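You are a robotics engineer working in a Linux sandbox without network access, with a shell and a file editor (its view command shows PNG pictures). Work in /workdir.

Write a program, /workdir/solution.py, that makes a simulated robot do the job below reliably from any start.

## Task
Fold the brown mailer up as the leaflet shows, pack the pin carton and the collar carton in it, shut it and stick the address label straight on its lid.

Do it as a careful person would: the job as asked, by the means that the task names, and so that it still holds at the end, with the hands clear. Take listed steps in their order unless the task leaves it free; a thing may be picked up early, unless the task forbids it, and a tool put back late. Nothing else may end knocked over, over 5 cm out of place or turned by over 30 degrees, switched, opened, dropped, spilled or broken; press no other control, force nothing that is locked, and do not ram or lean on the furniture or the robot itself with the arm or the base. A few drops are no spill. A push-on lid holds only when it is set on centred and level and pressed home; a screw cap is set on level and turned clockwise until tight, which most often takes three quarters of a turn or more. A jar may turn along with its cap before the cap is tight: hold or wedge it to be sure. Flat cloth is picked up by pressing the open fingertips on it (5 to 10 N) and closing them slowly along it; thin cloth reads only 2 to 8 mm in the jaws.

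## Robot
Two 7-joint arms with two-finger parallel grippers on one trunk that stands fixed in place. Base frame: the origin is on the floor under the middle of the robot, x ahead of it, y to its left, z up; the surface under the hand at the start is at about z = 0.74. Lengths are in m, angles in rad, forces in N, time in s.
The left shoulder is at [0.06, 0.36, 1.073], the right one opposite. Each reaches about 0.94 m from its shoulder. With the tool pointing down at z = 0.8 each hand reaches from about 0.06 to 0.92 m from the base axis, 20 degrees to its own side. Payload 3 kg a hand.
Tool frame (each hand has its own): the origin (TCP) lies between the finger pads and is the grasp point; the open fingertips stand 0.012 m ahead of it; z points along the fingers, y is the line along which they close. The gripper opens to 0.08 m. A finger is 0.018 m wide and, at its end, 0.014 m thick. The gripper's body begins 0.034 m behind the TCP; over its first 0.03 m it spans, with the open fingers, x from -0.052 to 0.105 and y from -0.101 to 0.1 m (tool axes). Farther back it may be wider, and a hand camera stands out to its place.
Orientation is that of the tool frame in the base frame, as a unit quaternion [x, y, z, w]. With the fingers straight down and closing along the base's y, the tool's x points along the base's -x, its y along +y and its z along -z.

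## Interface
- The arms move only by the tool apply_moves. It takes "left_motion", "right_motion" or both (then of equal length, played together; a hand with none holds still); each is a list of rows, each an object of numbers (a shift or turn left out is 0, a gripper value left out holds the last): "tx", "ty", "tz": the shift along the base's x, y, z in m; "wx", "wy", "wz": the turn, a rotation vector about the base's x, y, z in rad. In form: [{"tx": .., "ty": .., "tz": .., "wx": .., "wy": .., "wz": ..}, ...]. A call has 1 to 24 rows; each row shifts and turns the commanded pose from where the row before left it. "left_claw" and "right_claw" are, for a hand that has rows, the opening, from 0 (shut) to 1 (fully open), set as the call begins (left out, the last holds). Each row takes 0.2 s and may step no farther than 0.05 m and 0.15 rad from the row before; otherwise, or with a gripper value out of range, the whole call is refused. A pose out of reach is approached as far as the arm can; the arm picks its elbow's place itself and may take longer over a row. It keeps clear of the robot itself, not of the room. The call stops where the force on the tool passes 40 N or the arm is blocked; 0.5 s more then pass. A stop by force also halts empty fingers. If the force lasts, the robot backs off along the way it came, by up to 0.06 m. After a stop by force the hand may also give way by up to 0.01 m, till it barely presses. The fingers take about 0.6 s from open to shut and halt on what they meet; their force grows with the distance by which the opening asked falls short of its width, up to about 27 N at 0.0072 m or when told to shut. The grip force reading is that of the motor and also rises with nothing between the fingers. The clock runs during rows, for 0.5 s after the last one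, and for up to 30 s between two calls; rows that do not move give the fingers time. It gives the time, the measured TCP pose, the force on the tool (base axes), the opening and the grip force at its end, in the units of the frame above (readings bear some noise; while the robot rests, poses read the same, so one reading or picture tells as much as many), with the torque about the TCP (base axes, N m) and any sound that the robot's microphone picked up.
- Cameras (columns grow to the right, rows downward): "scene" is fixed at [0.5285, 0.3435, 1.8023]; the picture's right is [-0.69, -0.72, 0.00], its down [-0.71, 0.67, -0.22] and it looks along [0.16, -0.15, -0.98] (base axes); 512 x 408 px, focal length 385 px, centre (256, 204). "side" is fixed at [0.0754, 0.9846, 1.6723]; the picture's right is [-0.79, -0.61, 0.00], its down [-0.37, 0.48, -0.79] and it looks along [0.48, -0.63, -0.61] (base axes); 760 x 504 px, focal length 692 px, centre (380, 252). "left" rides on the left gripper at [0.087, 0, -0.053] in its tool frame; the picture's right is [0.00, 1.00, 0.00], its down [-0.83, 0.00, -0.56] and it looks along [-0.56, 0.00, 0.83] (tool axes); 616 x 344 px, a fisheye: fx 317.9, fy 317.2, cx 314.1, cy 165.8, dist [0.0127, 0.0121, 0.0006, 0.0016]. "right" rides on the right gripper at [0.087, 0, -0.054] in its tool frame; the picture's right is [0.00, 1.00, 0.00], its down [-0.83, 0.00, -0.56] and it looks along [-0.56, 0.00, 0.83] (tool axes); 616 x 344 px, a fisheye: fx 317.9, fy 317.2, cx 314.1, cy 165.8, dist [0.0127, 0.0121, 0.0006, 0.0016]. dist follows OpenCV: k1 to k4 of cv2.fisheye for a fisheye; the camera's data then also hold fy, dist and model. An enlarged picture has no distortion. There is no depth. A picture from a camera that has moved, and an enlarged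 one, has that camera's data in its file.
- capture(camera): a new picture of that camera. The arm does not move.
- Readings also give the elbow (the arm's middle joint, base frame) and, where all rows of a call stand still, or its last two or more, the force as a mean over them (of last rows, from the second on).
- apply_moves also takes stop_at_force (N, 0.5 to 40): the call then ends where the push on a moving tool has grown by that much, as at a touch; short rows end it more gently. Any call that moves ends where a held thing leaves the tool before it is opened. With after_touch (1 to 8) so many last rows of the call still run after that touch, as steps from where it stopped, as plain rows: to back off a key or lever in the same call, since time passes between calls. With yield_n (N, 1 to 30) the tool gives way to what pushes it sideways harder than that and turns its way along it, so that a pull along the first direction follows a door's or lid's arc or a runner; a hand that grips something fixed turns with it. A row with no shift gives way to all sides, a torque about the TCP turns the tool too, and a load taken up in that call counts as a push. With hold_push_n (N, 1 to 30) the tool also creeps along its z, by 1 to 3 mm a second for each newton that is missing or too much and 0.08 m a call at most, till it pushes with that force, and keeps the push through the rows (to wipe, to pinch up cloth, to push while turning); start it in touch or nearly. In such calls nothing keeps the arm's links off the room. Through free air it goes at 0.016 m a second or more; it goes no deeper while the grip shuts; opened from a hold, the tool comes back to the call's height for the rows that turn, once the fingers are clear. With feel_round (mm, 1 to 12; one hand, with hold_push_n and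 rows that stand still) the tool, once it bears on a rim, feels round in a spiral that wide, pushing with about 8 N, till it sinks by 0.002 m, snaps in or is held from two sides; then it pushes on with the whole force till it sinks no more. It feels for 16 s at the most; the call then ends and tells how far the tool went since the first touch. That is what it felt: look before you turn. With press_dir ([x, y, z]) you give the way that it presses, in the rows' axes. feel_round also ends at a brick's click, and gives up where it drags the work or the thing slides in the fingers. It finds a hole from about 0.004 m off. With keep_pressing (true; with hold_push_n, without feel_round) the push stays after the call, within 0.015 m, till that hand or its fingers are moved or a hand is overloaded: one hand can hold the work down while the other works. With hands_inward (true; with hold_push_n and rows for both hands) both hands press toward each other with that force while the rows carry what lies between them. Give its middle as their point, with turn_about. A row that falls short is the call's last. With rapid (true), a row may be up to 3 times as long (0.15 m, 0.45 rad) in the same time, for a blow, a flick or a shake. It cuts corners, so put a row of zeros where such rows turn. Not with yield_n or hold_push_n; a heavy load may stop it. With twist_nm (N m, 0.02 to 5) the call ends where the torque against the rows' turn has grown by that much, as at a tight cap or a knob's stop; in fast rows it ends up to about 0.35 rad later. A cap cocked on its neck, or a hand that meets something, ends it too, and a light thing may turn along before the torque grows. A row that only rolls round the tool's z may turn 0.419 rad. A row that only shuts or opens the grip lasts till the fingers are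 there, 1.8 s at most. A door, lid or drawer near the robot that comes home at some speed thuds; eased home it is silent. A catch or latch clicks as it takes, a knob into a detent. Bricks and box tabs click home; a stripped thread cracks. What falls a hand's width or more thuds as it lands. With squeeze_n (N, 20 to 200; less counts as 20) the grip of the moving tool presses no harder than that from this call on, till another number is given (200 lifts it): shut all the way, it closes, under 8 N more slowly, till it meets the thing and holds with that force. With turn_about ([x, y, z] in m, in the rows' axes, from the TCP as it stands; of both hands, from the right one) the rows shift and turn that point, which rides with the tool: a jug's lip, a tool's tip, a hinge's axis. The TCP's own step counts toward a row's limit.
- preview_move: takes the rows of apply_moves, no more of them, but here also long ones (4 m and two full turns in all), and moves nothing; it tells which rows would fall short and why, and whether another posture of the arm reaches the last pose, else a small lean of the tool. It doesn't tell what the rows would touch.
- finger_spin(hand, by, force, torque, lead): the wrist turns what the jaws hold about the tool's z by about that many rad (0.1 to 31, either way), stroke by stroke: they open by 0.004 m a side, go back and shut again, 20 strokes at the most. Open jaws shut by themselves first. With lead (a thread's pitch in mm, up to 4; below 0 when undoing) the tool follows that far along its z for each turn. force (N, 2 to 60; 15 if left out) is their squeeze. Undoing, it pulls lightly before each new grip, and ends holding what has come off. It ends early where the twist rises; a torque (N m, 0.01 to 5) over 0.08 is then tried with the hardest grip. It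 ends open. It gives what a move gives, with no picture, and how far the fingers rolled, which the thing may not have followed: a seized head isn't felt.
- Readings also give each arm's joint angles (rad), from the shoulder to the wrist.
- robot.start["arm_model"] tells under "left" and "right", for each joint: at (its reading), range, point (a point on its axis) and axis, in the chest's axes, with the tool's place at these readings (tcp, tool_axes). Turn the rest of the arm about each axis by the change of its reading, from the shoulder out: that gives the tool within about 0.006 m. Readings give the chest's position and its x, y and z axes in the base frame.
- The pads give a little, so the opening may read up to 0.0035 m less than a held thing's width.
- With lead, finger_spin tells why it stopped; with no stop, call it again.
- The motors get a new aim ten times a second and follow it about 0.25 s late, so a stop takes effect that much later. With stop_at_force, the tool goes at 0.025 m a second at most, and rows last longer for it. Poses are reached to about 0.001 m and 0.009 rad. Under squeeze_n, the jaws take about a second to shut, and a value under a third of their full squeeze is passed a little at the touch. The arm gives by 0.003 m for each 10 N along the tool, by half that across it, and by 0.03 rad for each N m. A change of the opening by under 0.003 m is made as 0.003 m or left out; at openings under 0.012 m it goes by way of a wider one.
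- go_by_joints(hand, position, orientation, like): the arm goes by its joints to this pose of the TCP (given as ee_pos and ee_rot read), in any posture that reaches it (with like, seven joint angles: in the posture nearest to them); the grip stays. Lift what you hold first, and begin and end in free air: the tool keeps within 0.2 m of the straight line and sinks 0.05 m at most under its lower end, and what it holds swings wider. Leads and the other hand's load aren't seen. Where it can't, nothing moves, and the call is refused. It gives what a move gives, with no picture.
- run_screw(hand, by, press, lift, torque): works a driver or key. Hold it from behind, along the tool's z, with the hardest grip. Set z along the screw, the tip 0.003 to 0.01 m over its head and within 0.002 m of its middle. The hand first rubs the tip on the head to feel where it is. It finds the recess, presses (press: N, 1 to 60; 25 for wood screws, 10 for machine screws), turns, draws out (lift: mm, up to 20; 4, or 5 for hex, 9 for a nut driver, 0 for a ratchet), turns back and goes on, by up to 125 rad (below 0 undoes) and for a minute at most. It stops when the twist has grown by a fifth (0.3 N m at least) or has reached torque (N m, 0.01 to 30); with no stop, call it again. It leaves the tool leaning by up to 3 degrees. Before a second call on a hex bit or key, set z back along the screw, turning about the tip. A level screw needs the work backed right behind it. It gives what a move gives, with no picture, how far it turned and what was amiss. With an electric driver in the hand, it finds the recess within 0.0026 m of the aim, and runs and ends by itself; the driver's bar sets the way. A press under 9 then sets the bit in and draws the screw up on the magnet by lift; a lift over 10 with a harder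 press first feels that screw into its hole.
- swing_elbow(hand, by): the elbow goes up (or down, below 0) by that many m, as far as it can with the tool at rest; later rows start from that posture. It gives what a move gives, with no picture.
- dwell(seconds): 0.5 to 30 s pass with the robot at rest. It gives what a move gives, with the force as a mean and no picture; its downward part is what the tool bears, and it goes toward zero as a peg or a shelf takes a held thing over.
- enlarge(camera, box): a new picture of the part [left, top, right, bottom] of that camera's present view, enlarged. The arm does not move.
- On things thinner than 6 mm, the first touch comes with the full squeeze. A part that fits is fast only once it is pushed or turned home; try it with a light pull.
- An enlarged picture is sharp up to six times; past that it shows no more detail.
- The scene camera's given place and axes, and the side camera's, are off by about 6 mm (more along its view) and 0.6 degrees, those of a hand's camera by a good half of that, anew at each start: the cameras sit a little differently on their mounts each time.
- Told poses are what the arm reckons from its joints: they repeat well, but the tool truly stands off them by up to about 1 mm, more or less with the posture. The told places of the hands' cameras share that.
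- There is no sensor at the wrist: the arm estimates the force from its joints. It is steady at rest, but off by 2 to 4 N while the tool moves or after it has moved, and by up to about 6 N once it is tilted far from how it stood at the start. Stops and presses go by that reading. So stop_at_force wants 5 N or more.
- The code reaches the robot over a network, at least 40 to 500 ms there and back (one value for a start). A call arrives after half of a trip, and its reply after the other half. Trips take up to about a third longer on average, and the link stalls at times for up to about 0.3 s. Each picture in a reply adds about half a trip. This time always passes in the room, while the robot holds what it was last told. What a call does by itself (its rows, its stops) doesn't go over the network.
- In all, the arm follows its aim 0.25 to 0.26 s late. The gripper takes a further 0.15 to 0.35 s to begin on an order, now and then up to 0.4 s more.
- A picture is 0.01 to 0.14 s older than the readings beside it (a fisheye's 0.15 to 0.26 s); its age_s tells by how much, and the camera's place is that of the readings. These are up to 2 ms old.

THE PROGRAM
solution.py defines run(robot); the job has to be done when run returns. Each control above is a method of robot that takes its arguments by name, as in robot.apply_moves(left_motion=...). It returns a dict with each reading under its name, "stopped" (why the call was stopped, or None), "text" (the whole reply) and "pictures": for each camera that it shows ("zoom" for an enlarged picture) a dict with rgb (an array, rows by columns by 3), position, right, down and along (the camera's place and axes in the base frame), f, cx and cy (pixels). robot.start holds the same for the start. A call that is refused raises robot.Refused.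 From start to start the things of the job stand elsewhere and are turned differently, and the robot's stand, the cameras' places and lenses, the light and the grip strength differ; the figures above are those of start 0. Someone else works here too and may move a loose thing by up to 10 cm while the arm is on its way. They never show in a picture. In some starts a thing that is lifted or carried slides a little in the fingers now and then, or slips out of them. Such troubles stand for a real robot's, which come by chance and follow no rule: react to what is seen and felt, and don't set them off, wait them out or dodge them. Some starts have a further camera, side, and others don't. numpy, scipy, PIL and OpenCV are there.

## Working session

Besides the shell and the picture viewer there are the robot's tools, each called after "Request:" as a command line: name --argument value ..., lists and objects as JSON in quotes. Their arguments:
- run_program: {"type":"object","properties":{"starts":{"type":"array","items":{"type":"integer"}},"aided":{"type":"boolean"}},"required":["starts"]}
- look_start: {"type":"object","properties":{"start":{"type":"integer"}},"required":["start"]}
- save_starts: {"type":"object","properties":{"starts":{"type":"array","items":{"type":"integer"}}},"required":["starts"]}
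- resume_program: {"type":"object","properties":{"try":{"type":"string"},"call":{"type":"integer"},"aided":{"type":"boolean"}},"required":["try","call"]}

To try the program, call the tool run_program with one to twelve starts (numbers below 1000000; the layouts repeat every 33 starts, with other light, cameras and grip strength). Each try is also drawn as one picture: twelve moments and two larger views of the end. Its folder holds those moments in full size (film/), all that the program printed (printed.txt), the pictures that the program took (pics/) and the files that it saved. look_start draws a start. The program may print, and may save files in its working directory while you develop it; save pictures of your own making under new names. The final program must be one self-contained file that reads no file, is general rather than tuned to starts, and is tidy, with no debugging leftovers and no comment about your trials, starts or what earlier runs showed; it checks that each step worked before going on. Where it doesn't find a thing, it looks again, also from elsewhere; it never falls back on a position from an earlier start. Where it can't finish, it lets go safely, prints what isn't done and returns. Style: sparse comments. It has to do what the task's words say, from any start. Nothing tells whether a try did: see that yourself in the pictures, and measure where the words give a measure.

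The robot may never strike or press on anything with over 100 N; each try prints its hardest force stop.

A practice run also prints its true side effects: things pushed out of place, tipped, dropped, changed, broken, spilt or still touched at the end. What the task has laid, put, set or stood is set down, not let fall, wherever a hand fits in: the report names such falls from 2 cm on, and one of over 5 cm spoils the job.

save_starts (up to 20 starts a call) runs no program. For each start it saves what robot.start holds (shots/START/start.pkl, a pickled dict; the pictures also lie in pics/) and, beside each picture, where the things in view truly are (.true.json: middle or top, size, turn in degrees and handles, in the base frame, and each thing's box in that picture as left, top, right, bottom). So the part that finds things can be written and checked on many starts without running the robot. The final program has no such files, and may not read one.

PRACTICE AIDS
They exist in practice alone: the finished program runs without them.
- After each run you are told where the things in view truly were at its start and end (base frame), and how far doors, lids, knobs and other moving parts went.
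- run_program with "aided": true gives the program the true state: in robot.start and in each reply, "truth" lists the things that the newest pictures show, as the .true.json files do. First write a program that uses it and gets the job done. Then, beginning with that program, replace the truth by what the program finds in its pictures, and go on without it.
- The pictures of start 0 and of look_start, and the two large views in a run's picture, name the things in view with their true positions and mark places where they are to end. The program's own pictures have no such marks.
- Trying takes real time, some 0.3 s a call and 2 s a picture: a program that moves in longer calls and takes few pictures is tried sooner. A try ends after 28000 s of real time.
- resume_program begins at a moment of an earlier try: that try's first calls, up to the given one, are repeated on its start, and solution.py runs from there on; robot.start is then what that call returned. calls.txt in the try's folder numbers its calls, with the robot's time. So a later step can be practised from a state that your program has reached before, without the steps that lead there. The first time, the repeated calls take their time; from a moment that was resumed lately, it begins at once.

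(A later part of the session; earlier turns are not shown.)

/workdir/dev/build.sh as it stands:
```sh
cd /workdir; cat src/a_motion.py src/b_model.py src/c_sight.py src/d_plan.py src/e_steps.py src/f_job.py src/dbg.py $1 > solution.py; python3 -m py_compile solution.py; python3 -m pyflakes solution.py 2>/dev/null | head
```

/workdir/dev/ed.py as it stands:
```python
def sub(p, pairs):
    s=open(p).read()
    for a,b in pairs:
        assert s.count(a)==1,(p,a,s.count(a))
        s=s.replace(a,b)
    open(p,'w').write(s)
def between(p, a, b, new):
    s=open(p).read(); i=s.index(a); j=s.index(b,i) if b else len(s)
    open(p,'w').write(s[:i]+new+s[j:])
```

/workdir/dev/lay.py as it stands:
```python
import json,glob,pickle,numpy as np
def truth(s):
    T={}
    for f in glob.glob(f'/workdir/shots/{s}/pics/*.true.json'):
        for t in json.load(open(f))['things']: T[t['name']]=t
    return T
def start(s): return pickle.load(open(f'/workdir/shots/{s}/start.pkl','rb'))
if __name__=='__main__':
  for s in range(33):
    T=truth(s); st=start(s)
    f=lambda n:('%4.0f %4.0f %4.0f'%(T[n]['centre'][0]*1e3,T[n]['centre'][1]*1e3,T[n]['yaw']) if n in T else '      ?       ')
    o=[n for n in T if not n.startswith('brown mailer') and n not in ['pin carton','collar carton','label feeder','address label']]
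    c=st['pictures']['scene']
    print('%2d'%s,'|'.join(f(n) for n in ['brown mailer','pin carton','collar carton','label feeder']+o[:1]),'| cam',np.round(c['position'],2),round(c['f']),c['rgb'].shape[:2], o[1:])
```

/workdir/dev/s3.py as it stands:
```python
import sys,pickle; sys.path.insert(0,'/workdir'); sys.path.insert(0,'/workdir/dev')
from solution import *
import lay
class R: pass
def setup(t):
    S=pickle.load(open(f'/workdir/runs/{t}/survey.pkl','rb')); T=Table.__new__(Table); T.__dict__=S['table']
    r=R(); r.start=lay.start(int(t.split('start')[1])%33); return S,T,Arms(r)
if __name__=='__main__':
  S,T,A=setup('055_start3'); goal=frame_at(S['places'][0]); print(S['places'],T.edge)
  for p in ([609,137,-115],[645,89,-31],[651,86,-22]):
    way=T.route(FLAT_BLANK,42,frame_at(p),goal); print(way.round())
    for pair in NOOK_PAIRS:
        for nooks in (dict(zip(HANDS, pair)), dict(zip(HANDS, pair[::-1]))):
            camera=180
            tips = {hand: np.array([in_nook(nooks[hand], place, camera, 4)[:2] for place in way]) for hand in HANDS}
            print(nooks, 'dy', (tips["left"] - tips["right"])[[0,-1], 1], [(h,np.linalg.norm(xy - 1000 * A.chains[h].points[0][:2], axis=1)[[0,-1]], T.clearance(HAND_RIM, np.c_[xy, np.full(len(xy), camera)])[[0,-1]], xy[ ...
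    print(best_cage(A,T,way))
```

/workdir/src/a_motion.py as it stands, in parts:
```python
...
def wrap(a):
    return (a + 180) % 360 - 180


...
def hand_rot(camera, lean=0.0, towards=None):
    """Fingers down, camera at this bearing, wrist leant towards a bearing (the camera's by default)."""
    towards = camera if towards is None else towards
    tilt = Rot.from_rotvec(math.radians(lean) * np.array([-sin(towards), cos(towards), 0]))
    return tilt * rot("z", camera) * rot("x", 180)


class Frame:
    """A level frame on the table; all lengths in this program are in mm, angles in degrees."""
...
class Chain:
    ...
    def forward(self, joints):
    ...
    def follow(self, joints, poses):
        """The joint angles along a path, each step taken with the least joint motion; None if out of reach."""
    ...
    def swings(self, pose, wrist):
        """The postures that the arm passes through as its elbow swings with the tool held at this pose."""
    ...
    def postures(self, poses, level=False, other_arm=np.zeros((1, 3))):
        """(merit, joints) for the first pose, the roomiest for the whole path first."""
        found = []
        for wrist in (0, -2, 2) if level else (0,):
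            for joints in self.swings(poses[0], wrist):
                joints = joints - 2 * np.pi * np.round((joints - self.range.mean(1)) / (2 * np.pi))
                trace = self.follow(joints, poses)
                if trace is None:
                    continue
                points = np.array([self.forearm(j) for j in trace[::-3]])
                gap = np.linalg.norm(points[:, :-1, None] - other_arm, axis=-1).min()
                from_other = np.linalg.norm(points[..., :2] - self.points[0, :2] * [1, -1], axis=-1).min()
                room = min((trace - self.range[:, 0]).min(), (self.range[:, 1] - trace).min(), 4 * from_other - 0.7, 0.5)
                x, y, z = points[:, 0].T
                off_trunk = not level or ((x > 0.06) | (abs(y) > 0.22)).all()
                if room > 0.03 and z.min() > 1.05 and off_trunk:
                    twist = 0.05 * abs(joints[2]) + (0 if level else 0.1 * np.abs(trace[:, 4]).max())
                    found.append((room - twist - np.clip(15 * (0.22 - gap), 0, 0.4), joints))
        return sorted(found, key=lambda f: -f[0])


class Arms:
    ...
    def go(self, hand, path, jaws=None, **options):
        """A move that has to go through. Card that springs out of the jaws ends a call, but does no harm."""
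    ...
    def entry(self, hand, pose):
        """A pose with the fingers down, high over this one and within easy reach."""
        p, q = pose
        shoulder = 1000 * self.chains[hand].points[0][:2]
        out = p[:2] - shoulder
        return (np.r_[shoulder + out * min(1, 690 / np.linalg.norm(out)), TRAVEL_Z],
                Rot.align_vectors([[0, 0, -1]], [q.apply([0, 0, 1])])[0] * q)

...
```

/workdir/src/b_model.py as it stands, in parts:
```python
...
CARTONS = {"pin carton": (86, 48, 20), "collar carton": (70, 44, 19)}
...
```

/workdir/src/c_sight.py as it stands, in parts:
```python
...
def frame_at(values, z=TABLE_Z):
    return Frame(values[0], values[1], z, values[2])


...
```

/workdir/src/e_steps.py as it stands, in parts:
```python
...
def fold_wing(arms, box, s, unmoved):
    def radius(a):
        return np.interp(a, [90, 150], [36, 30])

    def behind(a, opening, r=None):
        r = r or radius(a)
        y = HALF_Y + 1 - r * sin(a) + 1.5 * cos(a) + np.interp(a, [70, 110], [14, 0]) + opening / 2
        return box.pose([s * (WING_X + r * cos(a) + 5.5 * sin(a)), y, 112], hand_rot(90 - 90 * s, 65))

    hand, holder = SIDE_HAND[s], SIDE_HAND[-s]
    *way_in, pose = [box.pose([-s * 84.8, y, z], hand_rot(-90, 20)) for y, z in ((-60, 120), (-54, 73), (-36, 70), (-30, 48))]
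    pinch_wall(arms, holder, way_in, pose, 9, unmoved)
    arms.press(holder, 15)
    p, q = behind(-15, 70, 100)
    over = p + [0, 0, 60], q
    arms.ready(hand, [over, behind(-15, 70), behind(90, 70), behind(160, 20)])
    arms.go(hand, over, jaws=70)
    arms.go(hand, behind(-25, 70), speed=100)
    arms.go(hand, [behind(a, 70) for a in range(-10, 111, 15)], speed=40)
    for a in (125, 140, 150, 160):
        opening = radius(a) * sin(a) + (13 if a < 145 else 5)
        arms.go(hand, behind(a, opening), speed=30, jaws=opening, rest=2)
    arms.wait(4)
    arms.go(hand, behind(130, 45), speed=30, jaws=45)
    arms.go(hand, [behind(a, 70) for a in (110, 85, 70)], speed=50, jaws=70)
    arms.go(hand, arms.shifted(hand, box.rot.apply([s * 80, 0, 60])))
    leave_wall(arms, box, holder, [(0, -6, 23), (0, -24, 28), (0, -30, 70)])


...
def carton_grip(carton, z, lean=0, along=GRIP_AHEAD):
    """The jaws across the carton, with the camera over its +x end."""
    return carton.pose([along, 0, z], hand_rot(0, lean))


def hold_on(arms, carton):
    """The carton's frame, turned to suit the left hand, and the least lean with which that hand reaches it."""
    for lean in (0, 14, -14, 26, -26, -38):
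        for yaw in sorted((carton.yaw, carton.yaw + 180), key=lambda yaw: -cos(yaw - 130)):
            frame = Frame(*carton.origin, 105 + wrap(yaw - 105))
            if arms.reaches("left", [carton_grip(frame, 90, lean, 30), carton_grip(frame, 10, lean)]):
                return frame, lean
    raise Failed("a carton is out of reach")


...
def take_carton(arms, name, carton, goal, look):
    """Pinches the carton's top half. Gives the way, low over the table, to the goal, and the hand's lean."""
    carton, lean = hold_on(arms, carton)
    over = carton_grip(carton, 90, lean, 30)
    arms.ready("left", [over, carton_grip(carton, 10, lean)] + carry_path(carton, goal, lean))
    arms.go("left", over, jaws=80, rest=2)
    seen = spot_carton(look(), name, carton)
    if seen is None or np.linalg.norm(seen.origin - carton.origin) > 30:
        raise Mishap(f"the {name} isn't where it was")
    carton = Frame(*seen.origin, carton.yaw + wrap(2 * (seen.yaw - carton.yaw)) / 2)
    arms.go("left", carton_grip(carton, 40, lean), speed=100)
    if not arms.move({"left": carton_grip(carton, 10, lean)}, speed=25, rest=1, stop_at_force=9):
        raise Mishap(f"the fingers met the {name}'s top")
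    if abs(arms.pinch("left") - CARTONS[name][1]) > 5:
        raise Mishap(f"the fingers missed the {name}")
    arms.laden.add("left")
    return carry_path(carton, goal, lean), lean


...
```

```bash
cd /workdir; cat > dev/s8.py <<'EOF'
import sys; sys.path.insert(0,'/workdir/dev')
from s3 import *
S,T,A=setup('065_start30'); print(S['cartons'])
c=frame_at(S['cartons']['collar carton']); ch=A.chains['left']
for lean in (0,14,26,32,-26,-38,-44):
  for yaw in (c.yaw,c.yaw+180):
    f=Frame(*c.origin,105+wrap(yaw-105)); P=[carton_grip(f,90,lean,30),carton_grip(f,10,lean)]; P=[A.entry('left',P[0])]+P
    out=[]
    for j in ch.swings(P[0],0):
        j=j-2*np.pi*np.round((j-ch.range.mean(1))/(2*np.pi)); t=ch.follow(j,P)
        if t is not None:
            m=np.minimum(t-ch.range[:,0],ch.range[:,1]-t).min(0); out.append(f'{m.min():.2f}j{m.argmin()}z{min(ch.forward(x)[2][3,2] for x in t):.2f}')
    print(lean,round(f.yaw),len(ch.postures(P)),' '.join(out[:9]))
EOF
python3 dev/s8.py; ls -d runs/*start30; python3 - <<'EOF'
import sys; sys.path.insert(0,'/workdir/dev')
import lay,numpy as np
for s in range(33):
    t=lay.truth(s); print(s,[(round(t[n]['centre'][0]*1e3),round(t[n]['centre'][1]*1e3),round(t[n]['yaw'])%180) for n in ('pin carton','collar carton') if n in t and t[n]['centre'][0]>0.78],end=' ')
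EOF
```

```text
{'pin carton': array([568.9, 477.5,  88.7]), 'collar carton': array([937.9, 338.7, 154.4])}
0 154 0 
0 -26 0 
14 154 0 
14 -26 0 
26 154 0 0.27j1z1.03 0.26j1z1.03 0.23j1z1.02 0.19j1z1.02 0.15j1z1.01 0.09j1z1.01 0.03j1z1.00 -0.03j1z1.00 -0.09j1z1.00
26 -26 0 
32 154 4 0.37j1z1.06 0.33j1z1.05 0.30j1z1.05 0.25j1z1.04 0.19j1z1.03 0.12j1z1.02 0.04j1z1.01 -0.05j1z0.99 -0.14j1z0.98
32 -26 0 
-26 154 0 
-26 -26 0 
-38 154 0 
-38 -26 0 -0.23j6z0.99 -0.17j6z0.99 -0.11j6z0.99 -0.07j6z0.98 -0.08j6z0.98 -0.08j6z0.98 -0.08j6z0.98 -0.08j6z0.98 -0.29j6z0.98
-44 154 0 
-44 -26 0 -0.39j6z1.01 -0.28j6z1.01 -0.17j6z1.00 -0.08j6z1.00 -0.01j6z0.99 -0.02j1z0.98 -0.09j1z0.98 -0.16j1z0.97 -0.22j1z0.97
runs/039_start30
runs/049_start30
runs/050_start30
runs/065_start30
0 [(814, 398, 50)] 1 [] 2 [] 3 [(784, 421, 118)] 4 [] 5 [] 6 [] 7 [] 8 [] 9 [] 10 [] 11 [] 12 [] 13 [] 14 [] 15 [] 16 [] 17 [] 18 [] 19 [] 20 [] 21 [] 22 [(796, 471, 0)] 23 [] 24 [] 25 [] 26 [] 27 [] 28 [] 29 [] 30 [(938, 340, 154)] 31 [] 32 [] 
```

```bash
cd /workdir; cat > dev/p.py <<'EOF'
import sys; sys.path.insert(0,'/workdir/dev')
from ed import *
sub('src/a_motion.py', [
('z.min() > 1.05 and off_trunk','z.min() > 1 and off_trunk'),
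('''                    found.append((room - twist - np.clip(15 * (0.22 - gap), 0, 0.4), joints))''',
'''                    crowding = np.clip(15 * (0.22 - gap), 0, 0.4) + 15 * max(1.05 - z.min(), 0)
                    found.append((room - twist - crowding, joints))'''),
])
sub('src/e_steps.py', [
('''hand_rot(-90, 20)) for y, z in ((-60, 120), (-54, 73), (-36, 70), (-30, 48))]''','''hand_rot(-90, 32)) for y, z in ((-65, 115), (-35, 73), (-27, 51))]'''),
('''[(0, -6, 23), (0, -24, 28), (0, -30, 70)]''','''[(0, -8, 24), (0, -38, 64)]'''),
])
EOF
python3 dev/p.py; python3 dev/mkres.py 065_start29 538 'mv = A.move
def move(paths, **kw):
    r = mv(paths, **kw)
    if traceback.extract_stack()[-3].name != "fold_wing" or traceback.extract_stack()[-2].name != "go": rep(A, job.box, traceback.extract_stack()[-3].name + " " + ",".join(paths))
    return r
A.move = move
pr = A.press
def press(*a):
    pr(*a); snap(A, "right", "right"); zoom(A, "scene", job.box.point([0,0,50]), 200, "before")
    try: zoom(A, "side", job.box.point([60,0,90]), 200, "side")
    except Exception: pass
A.press = press
job.fold("fold a wing in", {("wing", -1): 93}, fold_wing, -1)'; bash dev/build.sh dev/x.py
```

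```text
(no output)
```

Request:
resume_program --try "065_start29" --call 538 --aided true

```text
start 29: the program ran to its end; ended at 1367 s after 37 calls; force stops 1, the hardest at 40 N; side effects: none; picture: runs/066_start29/film.png
truly, at the start (base frame, m): brown mailer middle [0.549, 0.14, 0.741], turned 141.0 degrees; pin carton middle [0.556, 0.499, 0.75], turned -60.0 degrees; brown mailer inside top [0.547, 0.137, 0.743], turned 141.0 degrees; collar carton middle [0.578, 0.396, 0.749], turned -171.0 degrees; address label middle [0.704, -0.22, 0.815], turned -104.0 degrees; brown mailer left lid wing middle [0.524, -0.051, 0.741], turned to 0.0 degrees (shut 90.0, open 0.0); brown mailer tuck flap middle [0.397, -0.048, 0.741], turned to -0.0 degrees (shut 90.0, open 0.0); brown mailer lid middle [0.446, 0.012, 0.741], turned to -0.0 degrees (shut 90.0, open 0.0); brown mailer right inner wall middle [0.403, 0.259, 0.741], turned to -0.0 degrees (shut 90.0, open 0.0); brown mailer right wall top middle [0.429, 0.237, 0.741], turned to -0.0 degrees (shut 90.0, open 0.0); brown mailer left back ear middle [0.581, 0.009, 0.741], turned to 0.0 degrees (shut 90.0, open 0.0); brown mailer back wall middle [0.497, 0.075, 0.741], turned to -0.0 degrees (shut 90.0, open 0.0); brown mailer right front ear middle [0.517, 0.271, 0.741], turned to -0.0 degrees (shut 90.0, open 0.0); brown mailer right outer wall middle [0.456, 0.215, 0.741], turned to -0.0 degrees (shut 90.0, open 0.0); brown mailer right lid wing middle [0.368, 0.075, 0.741], turned to 0.0 degrees (shut 90.0, open 0.0); brown mailer left outer wall middle [0.643, 0.064, 0.741], turned to -0.0 degrees (shut 90.0, open 0.0)
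truly, at the end (base frame, m): brown mailer middle [0.541, 0.12, 0.741], turned -87.0 degrees; pin carton middle [0.542, 0.146, 0.753], turned 2.0 degrees; brown mailer inside top [0.545, 0.12, 0.743], turned -87.0 degrees; collar carton middle [0.545, 0.091, 0.752], turned -177.0 degrees; address label middle [0.704, -0.22, 0.815], turned -104.0 degrees; brown mailer left lid wing middle [0.563, 0.196, 0.852], turned to 93.9 degrees (shut 90.0, open 0.0); brown mailer right lid wing middle [0.569, 0.045, 0.852], turned to 91.9 degrees (shut 90.0, open 0.0); brown mailer left wall top middle [0.537, 0.205, 0.804], turned to 93.3 degrees (shut 90.0, open 0.0); brown mailer right wall top middle [0.545, 0.035, 0.804], turned to 92.0 degrees (shut 90.0, open 0.0); brown mailer tuck flap middle [0.574, 0.121, 0.93], turned to 17.5 degrees (shut 90.0, open 0.0); brown mailer left outer wall middle [0.537, 0.208, 0.773], turned to 89.6 degrees (shut 90.0, open 0.0); brown mailer right outer wall middle [0.545, 0.031, 0.773], turned to 89.6 degrees (shut 90.0, open 0.0); brown mailer left inner wall middle [0.537, 0.201, 0.773], turned to 86.1 degrees (shut 90.0, open 0.0); brown mailer right inner wall middle [0.544, 0.039, 0.774], turned to 87.3 degrees (shut 90.0, open 0.0); brown mailer lid middle [0.589, 0.122, 0.854], turned to 5.4 degrees (shut 90.0, open 0.0); label feeder middle [0.748, -0.232, 0.777], turned -104.0 degrees
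truly, parts that move: brown mailer left lid wing turns from 90 (shut) to 0 (open) degrees: 0 at the start, 0 to 161 on the way, 93.9 at the end; brown mailer tuck flap turns from 90 (shut) to 0 (open) degrees: -0 at the start, -0 to 48.1 on the way, 17.5 at the end; brown mailer lid turns from 90 (shut) to 0 (open) degrees: -0 at the start, -0 to 19.2 on the way, 5.4 at the end; brown mailer right inner wall turns from 90 (shut) to 0 (open) degrees: -0 at the start, -0 to 110.3 on the way, 87.3 at the end; brown mailer right wall top turns from 90 (shut) to 0 (open) degrees: -0 at the start, -0.1 to 95.1 on the way, 92 at the end; brown mailer left back ear turns from 90 (shut) to 0 (open) degrees: 0 at the start, -25.1 to 146.3 on the way, 89.4 at the end; brown mailer back wall turns from 90 (shut) to 0 (open) degrees: -0 at the start, -0.1 to 147.1 on the way, 89.3 at the end; brown mailer right front ear turns from 90 (shut) to 0 (open) degrees: -0 at the start, -37.5 to 152.8 on the way, 89.4 at the end
```

```bash
cd /workdir; sed 's/lbe=.*\(lid=[-0-9]*\).*\(rlw=[0-9]*\).*\(tf=[0-9]*\)/\1 \2 \3/' runs/066_start29/printed.txt | cut -c1-190 | head -24; ls runs/066_start29
```

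```text
[1] survey t=1292 blank [539. 119. -87.] err [-2.1 -0.3  0.6] cartons [([ 11.4, 354.5, -62.3]), ([ 32.2, 305.7,   7.7])] edge 401.0 places [([579.,  90.]), ([530., 120.])] room 21 22
[3] pinch_wall right L e[0 0 0] F[1 1 -1] w34 R e[0 0 -1] F[2 -1 0] w38 M [-0 2 1] -1 t0 bw=89 fw=90 lfe=89 liw=86 low=90 lwt=93 lid=5 rbe=89 rfe=89 riw=88 rlw=92 row=90 rwt=91 tf=18
[4] fold_wing right L e[-0 -0 0] F[1 1 -1] w34 R e[-0 0 -0] F[3 -1 1] w38 M [-0 2 1] -1 t0 bw=89 fw=90 lfe=89 liw=86 low=90 lwt=93 lid=5 rbe=89 rfe=89 riw=88 rlw=92 row=90 rwt=91 tf=18
[7] pinch_wall right L e[0 0 0] F[0 0 -1] w34 R e[-0 0 -0] F[3 -1 1] w9 M [-0 2 1] -1 t0 bw=89 fw=90 lfe=89 liw=86 low=90 lwt=93 lid=5 rbe=90 rfe=90 riw=89 rlw=92 row=90 rwt=91 tf=18
[8] press right L e[0 -0 0] F[0 0 -1] w34 R e[-0 0 -0] F[6 -3 14] w9 M [-0 2 1] -1 t0 bw=89 fw=90 lfe=89 liw=86 low=90 lwt=93 lid=5 rbe=90 rfe=90 riw=89 rlw=92 row=90 rwt=91 tf=18
[26] leave_wall right L e[-0 -0 1] F[0 -0 -1] w70 R e[-1 0 -6] F[1 0 4] w9 M [-1 2 1] 0 t0 bw=89 fw=90 lfe=89 liw=86 llw=94 low=90 lwt=93 lid=5 rbe=90 rfe=90 riw=88 rlw=92 row=90 rwt=93 tf=1
[27] leave_wall right L e[0 -0 1] F[0 -0 -1] w70 R e[-0 0 -7] F[2 -1 2] w34 M [-1 2 1] 0 t0 bw=89 fw=90 lfe=89 liw=86 llw=94 low=90 lwt=93 lid=5 rbe=90 rfe=89 riw=87 rlw=92 row=90 rwt=92 tf=
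[28] leave_wall right L e[0 -0 1] F[0 -0 -2] w70 R e[1 -1 0] F[2 0 -0] w34 M [-1 2 1] 0 t0 bw=89 fw=90 lfe=89 liw=86 llw=94 low=90 lwt=93 lid=5 rbe=90 rfe=89 riw=87 rlw=92 row=90 rwt=92 tf=1
[28] fold a wing in
[29] watch right L e[0 0 1] F[1 -1 -1] w70 R e[0 -1 0] F[3 -1 0] w34 M [-1 2 1] 0 t0 bw=89 fw=90 lfe=89 liw=86 llw=94 low=90 lwt=93 lid=5 rbe=90 rfe=89 riw=87 rlw=92 row=90 rwt=92 tf=18
[31] watch left L e[-1 -1 0] F[2 -1 -3] w70 R e[-0 0 0] F[1 -0 -0] w34 M [-1 2 1] 0 t0 bw=89 fw=90 lfe=89 liw=86 llw=94 low=90 lwt=93 lid=5 rbe=90 rfe=89 riw=87 rlw=92 row=90 rwt=92 tf=18
[36]   look t=1358 at [541. 119. -87.] err [-0.5 -1.  -0.2] misfit [0, 846] bw=89 fw=90 lfe=89 liw=86 llw=94 low=90 lwt=93 lid=5 rbe=90 rfe=89 riw=87 rlw=92 row=90 rwt=92 tf=18
[37] end address label [348. 145.  75.] yaw -17.0 tilt 0
[37] end pin carton [-26.   2.  13.] yaw 89.0 tilt 0
[37] end collar carton [29.  2. 12.] yaw -90.0 tilt 0
[37] bw=89 fw=90 lfe=89 liw=86 llw=94 low=90 lwt=93 lid=5 rbe=90 rfe=89 riw=87 rlw=92 row=90 rwt=92 tf=18
[37] end t=1358
.
.
                                                                                                                                                                                              
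before.png
calls.txt
film
film.png
looks.pkl
pics
printed.txt
right.png
room.png
side.png
solution.py
survey.pkl
```

```bash
cd /workdir; cat > dev/p.py <<'EOF'
import sys; sys.path.insert(0,'/workdir/dev')
from ed import *
sub('src/e_steps.py', [
('(0, 14, -14, 26, -26, -38)','(0, 14, -14, 26, -26, 32, -38)'),
('''    arms.go("left", carton_grip(carton, 40, lean), speed=100)''','''    arms.go("left", carton_grip(carton, 40, lean), speed=100, jaws=CARTONS[name][1] + 18, rest=1)'''),
])
EOF
python3 dev/p.py; bash dev/build.sh; python3 dev/s8.py | cut -c1-60 | head -9
```

```text
{'pin carton': array([568.9, 477.5,  88.7]), 'collar carton'
0 154 0 
0 -26 0 
14 154 0 
14 -26 0 
26 154 14 0.27j1z1.03 0.26j1z1.03 0.23j1z1.02 0.19j1z1.02 0.
26 -26 0 
32 154 14 0.37j1z1.06 0.33j1z1.05 0.30j1z1.05 0.25j1z1.04 0.
32 -26 0 
```

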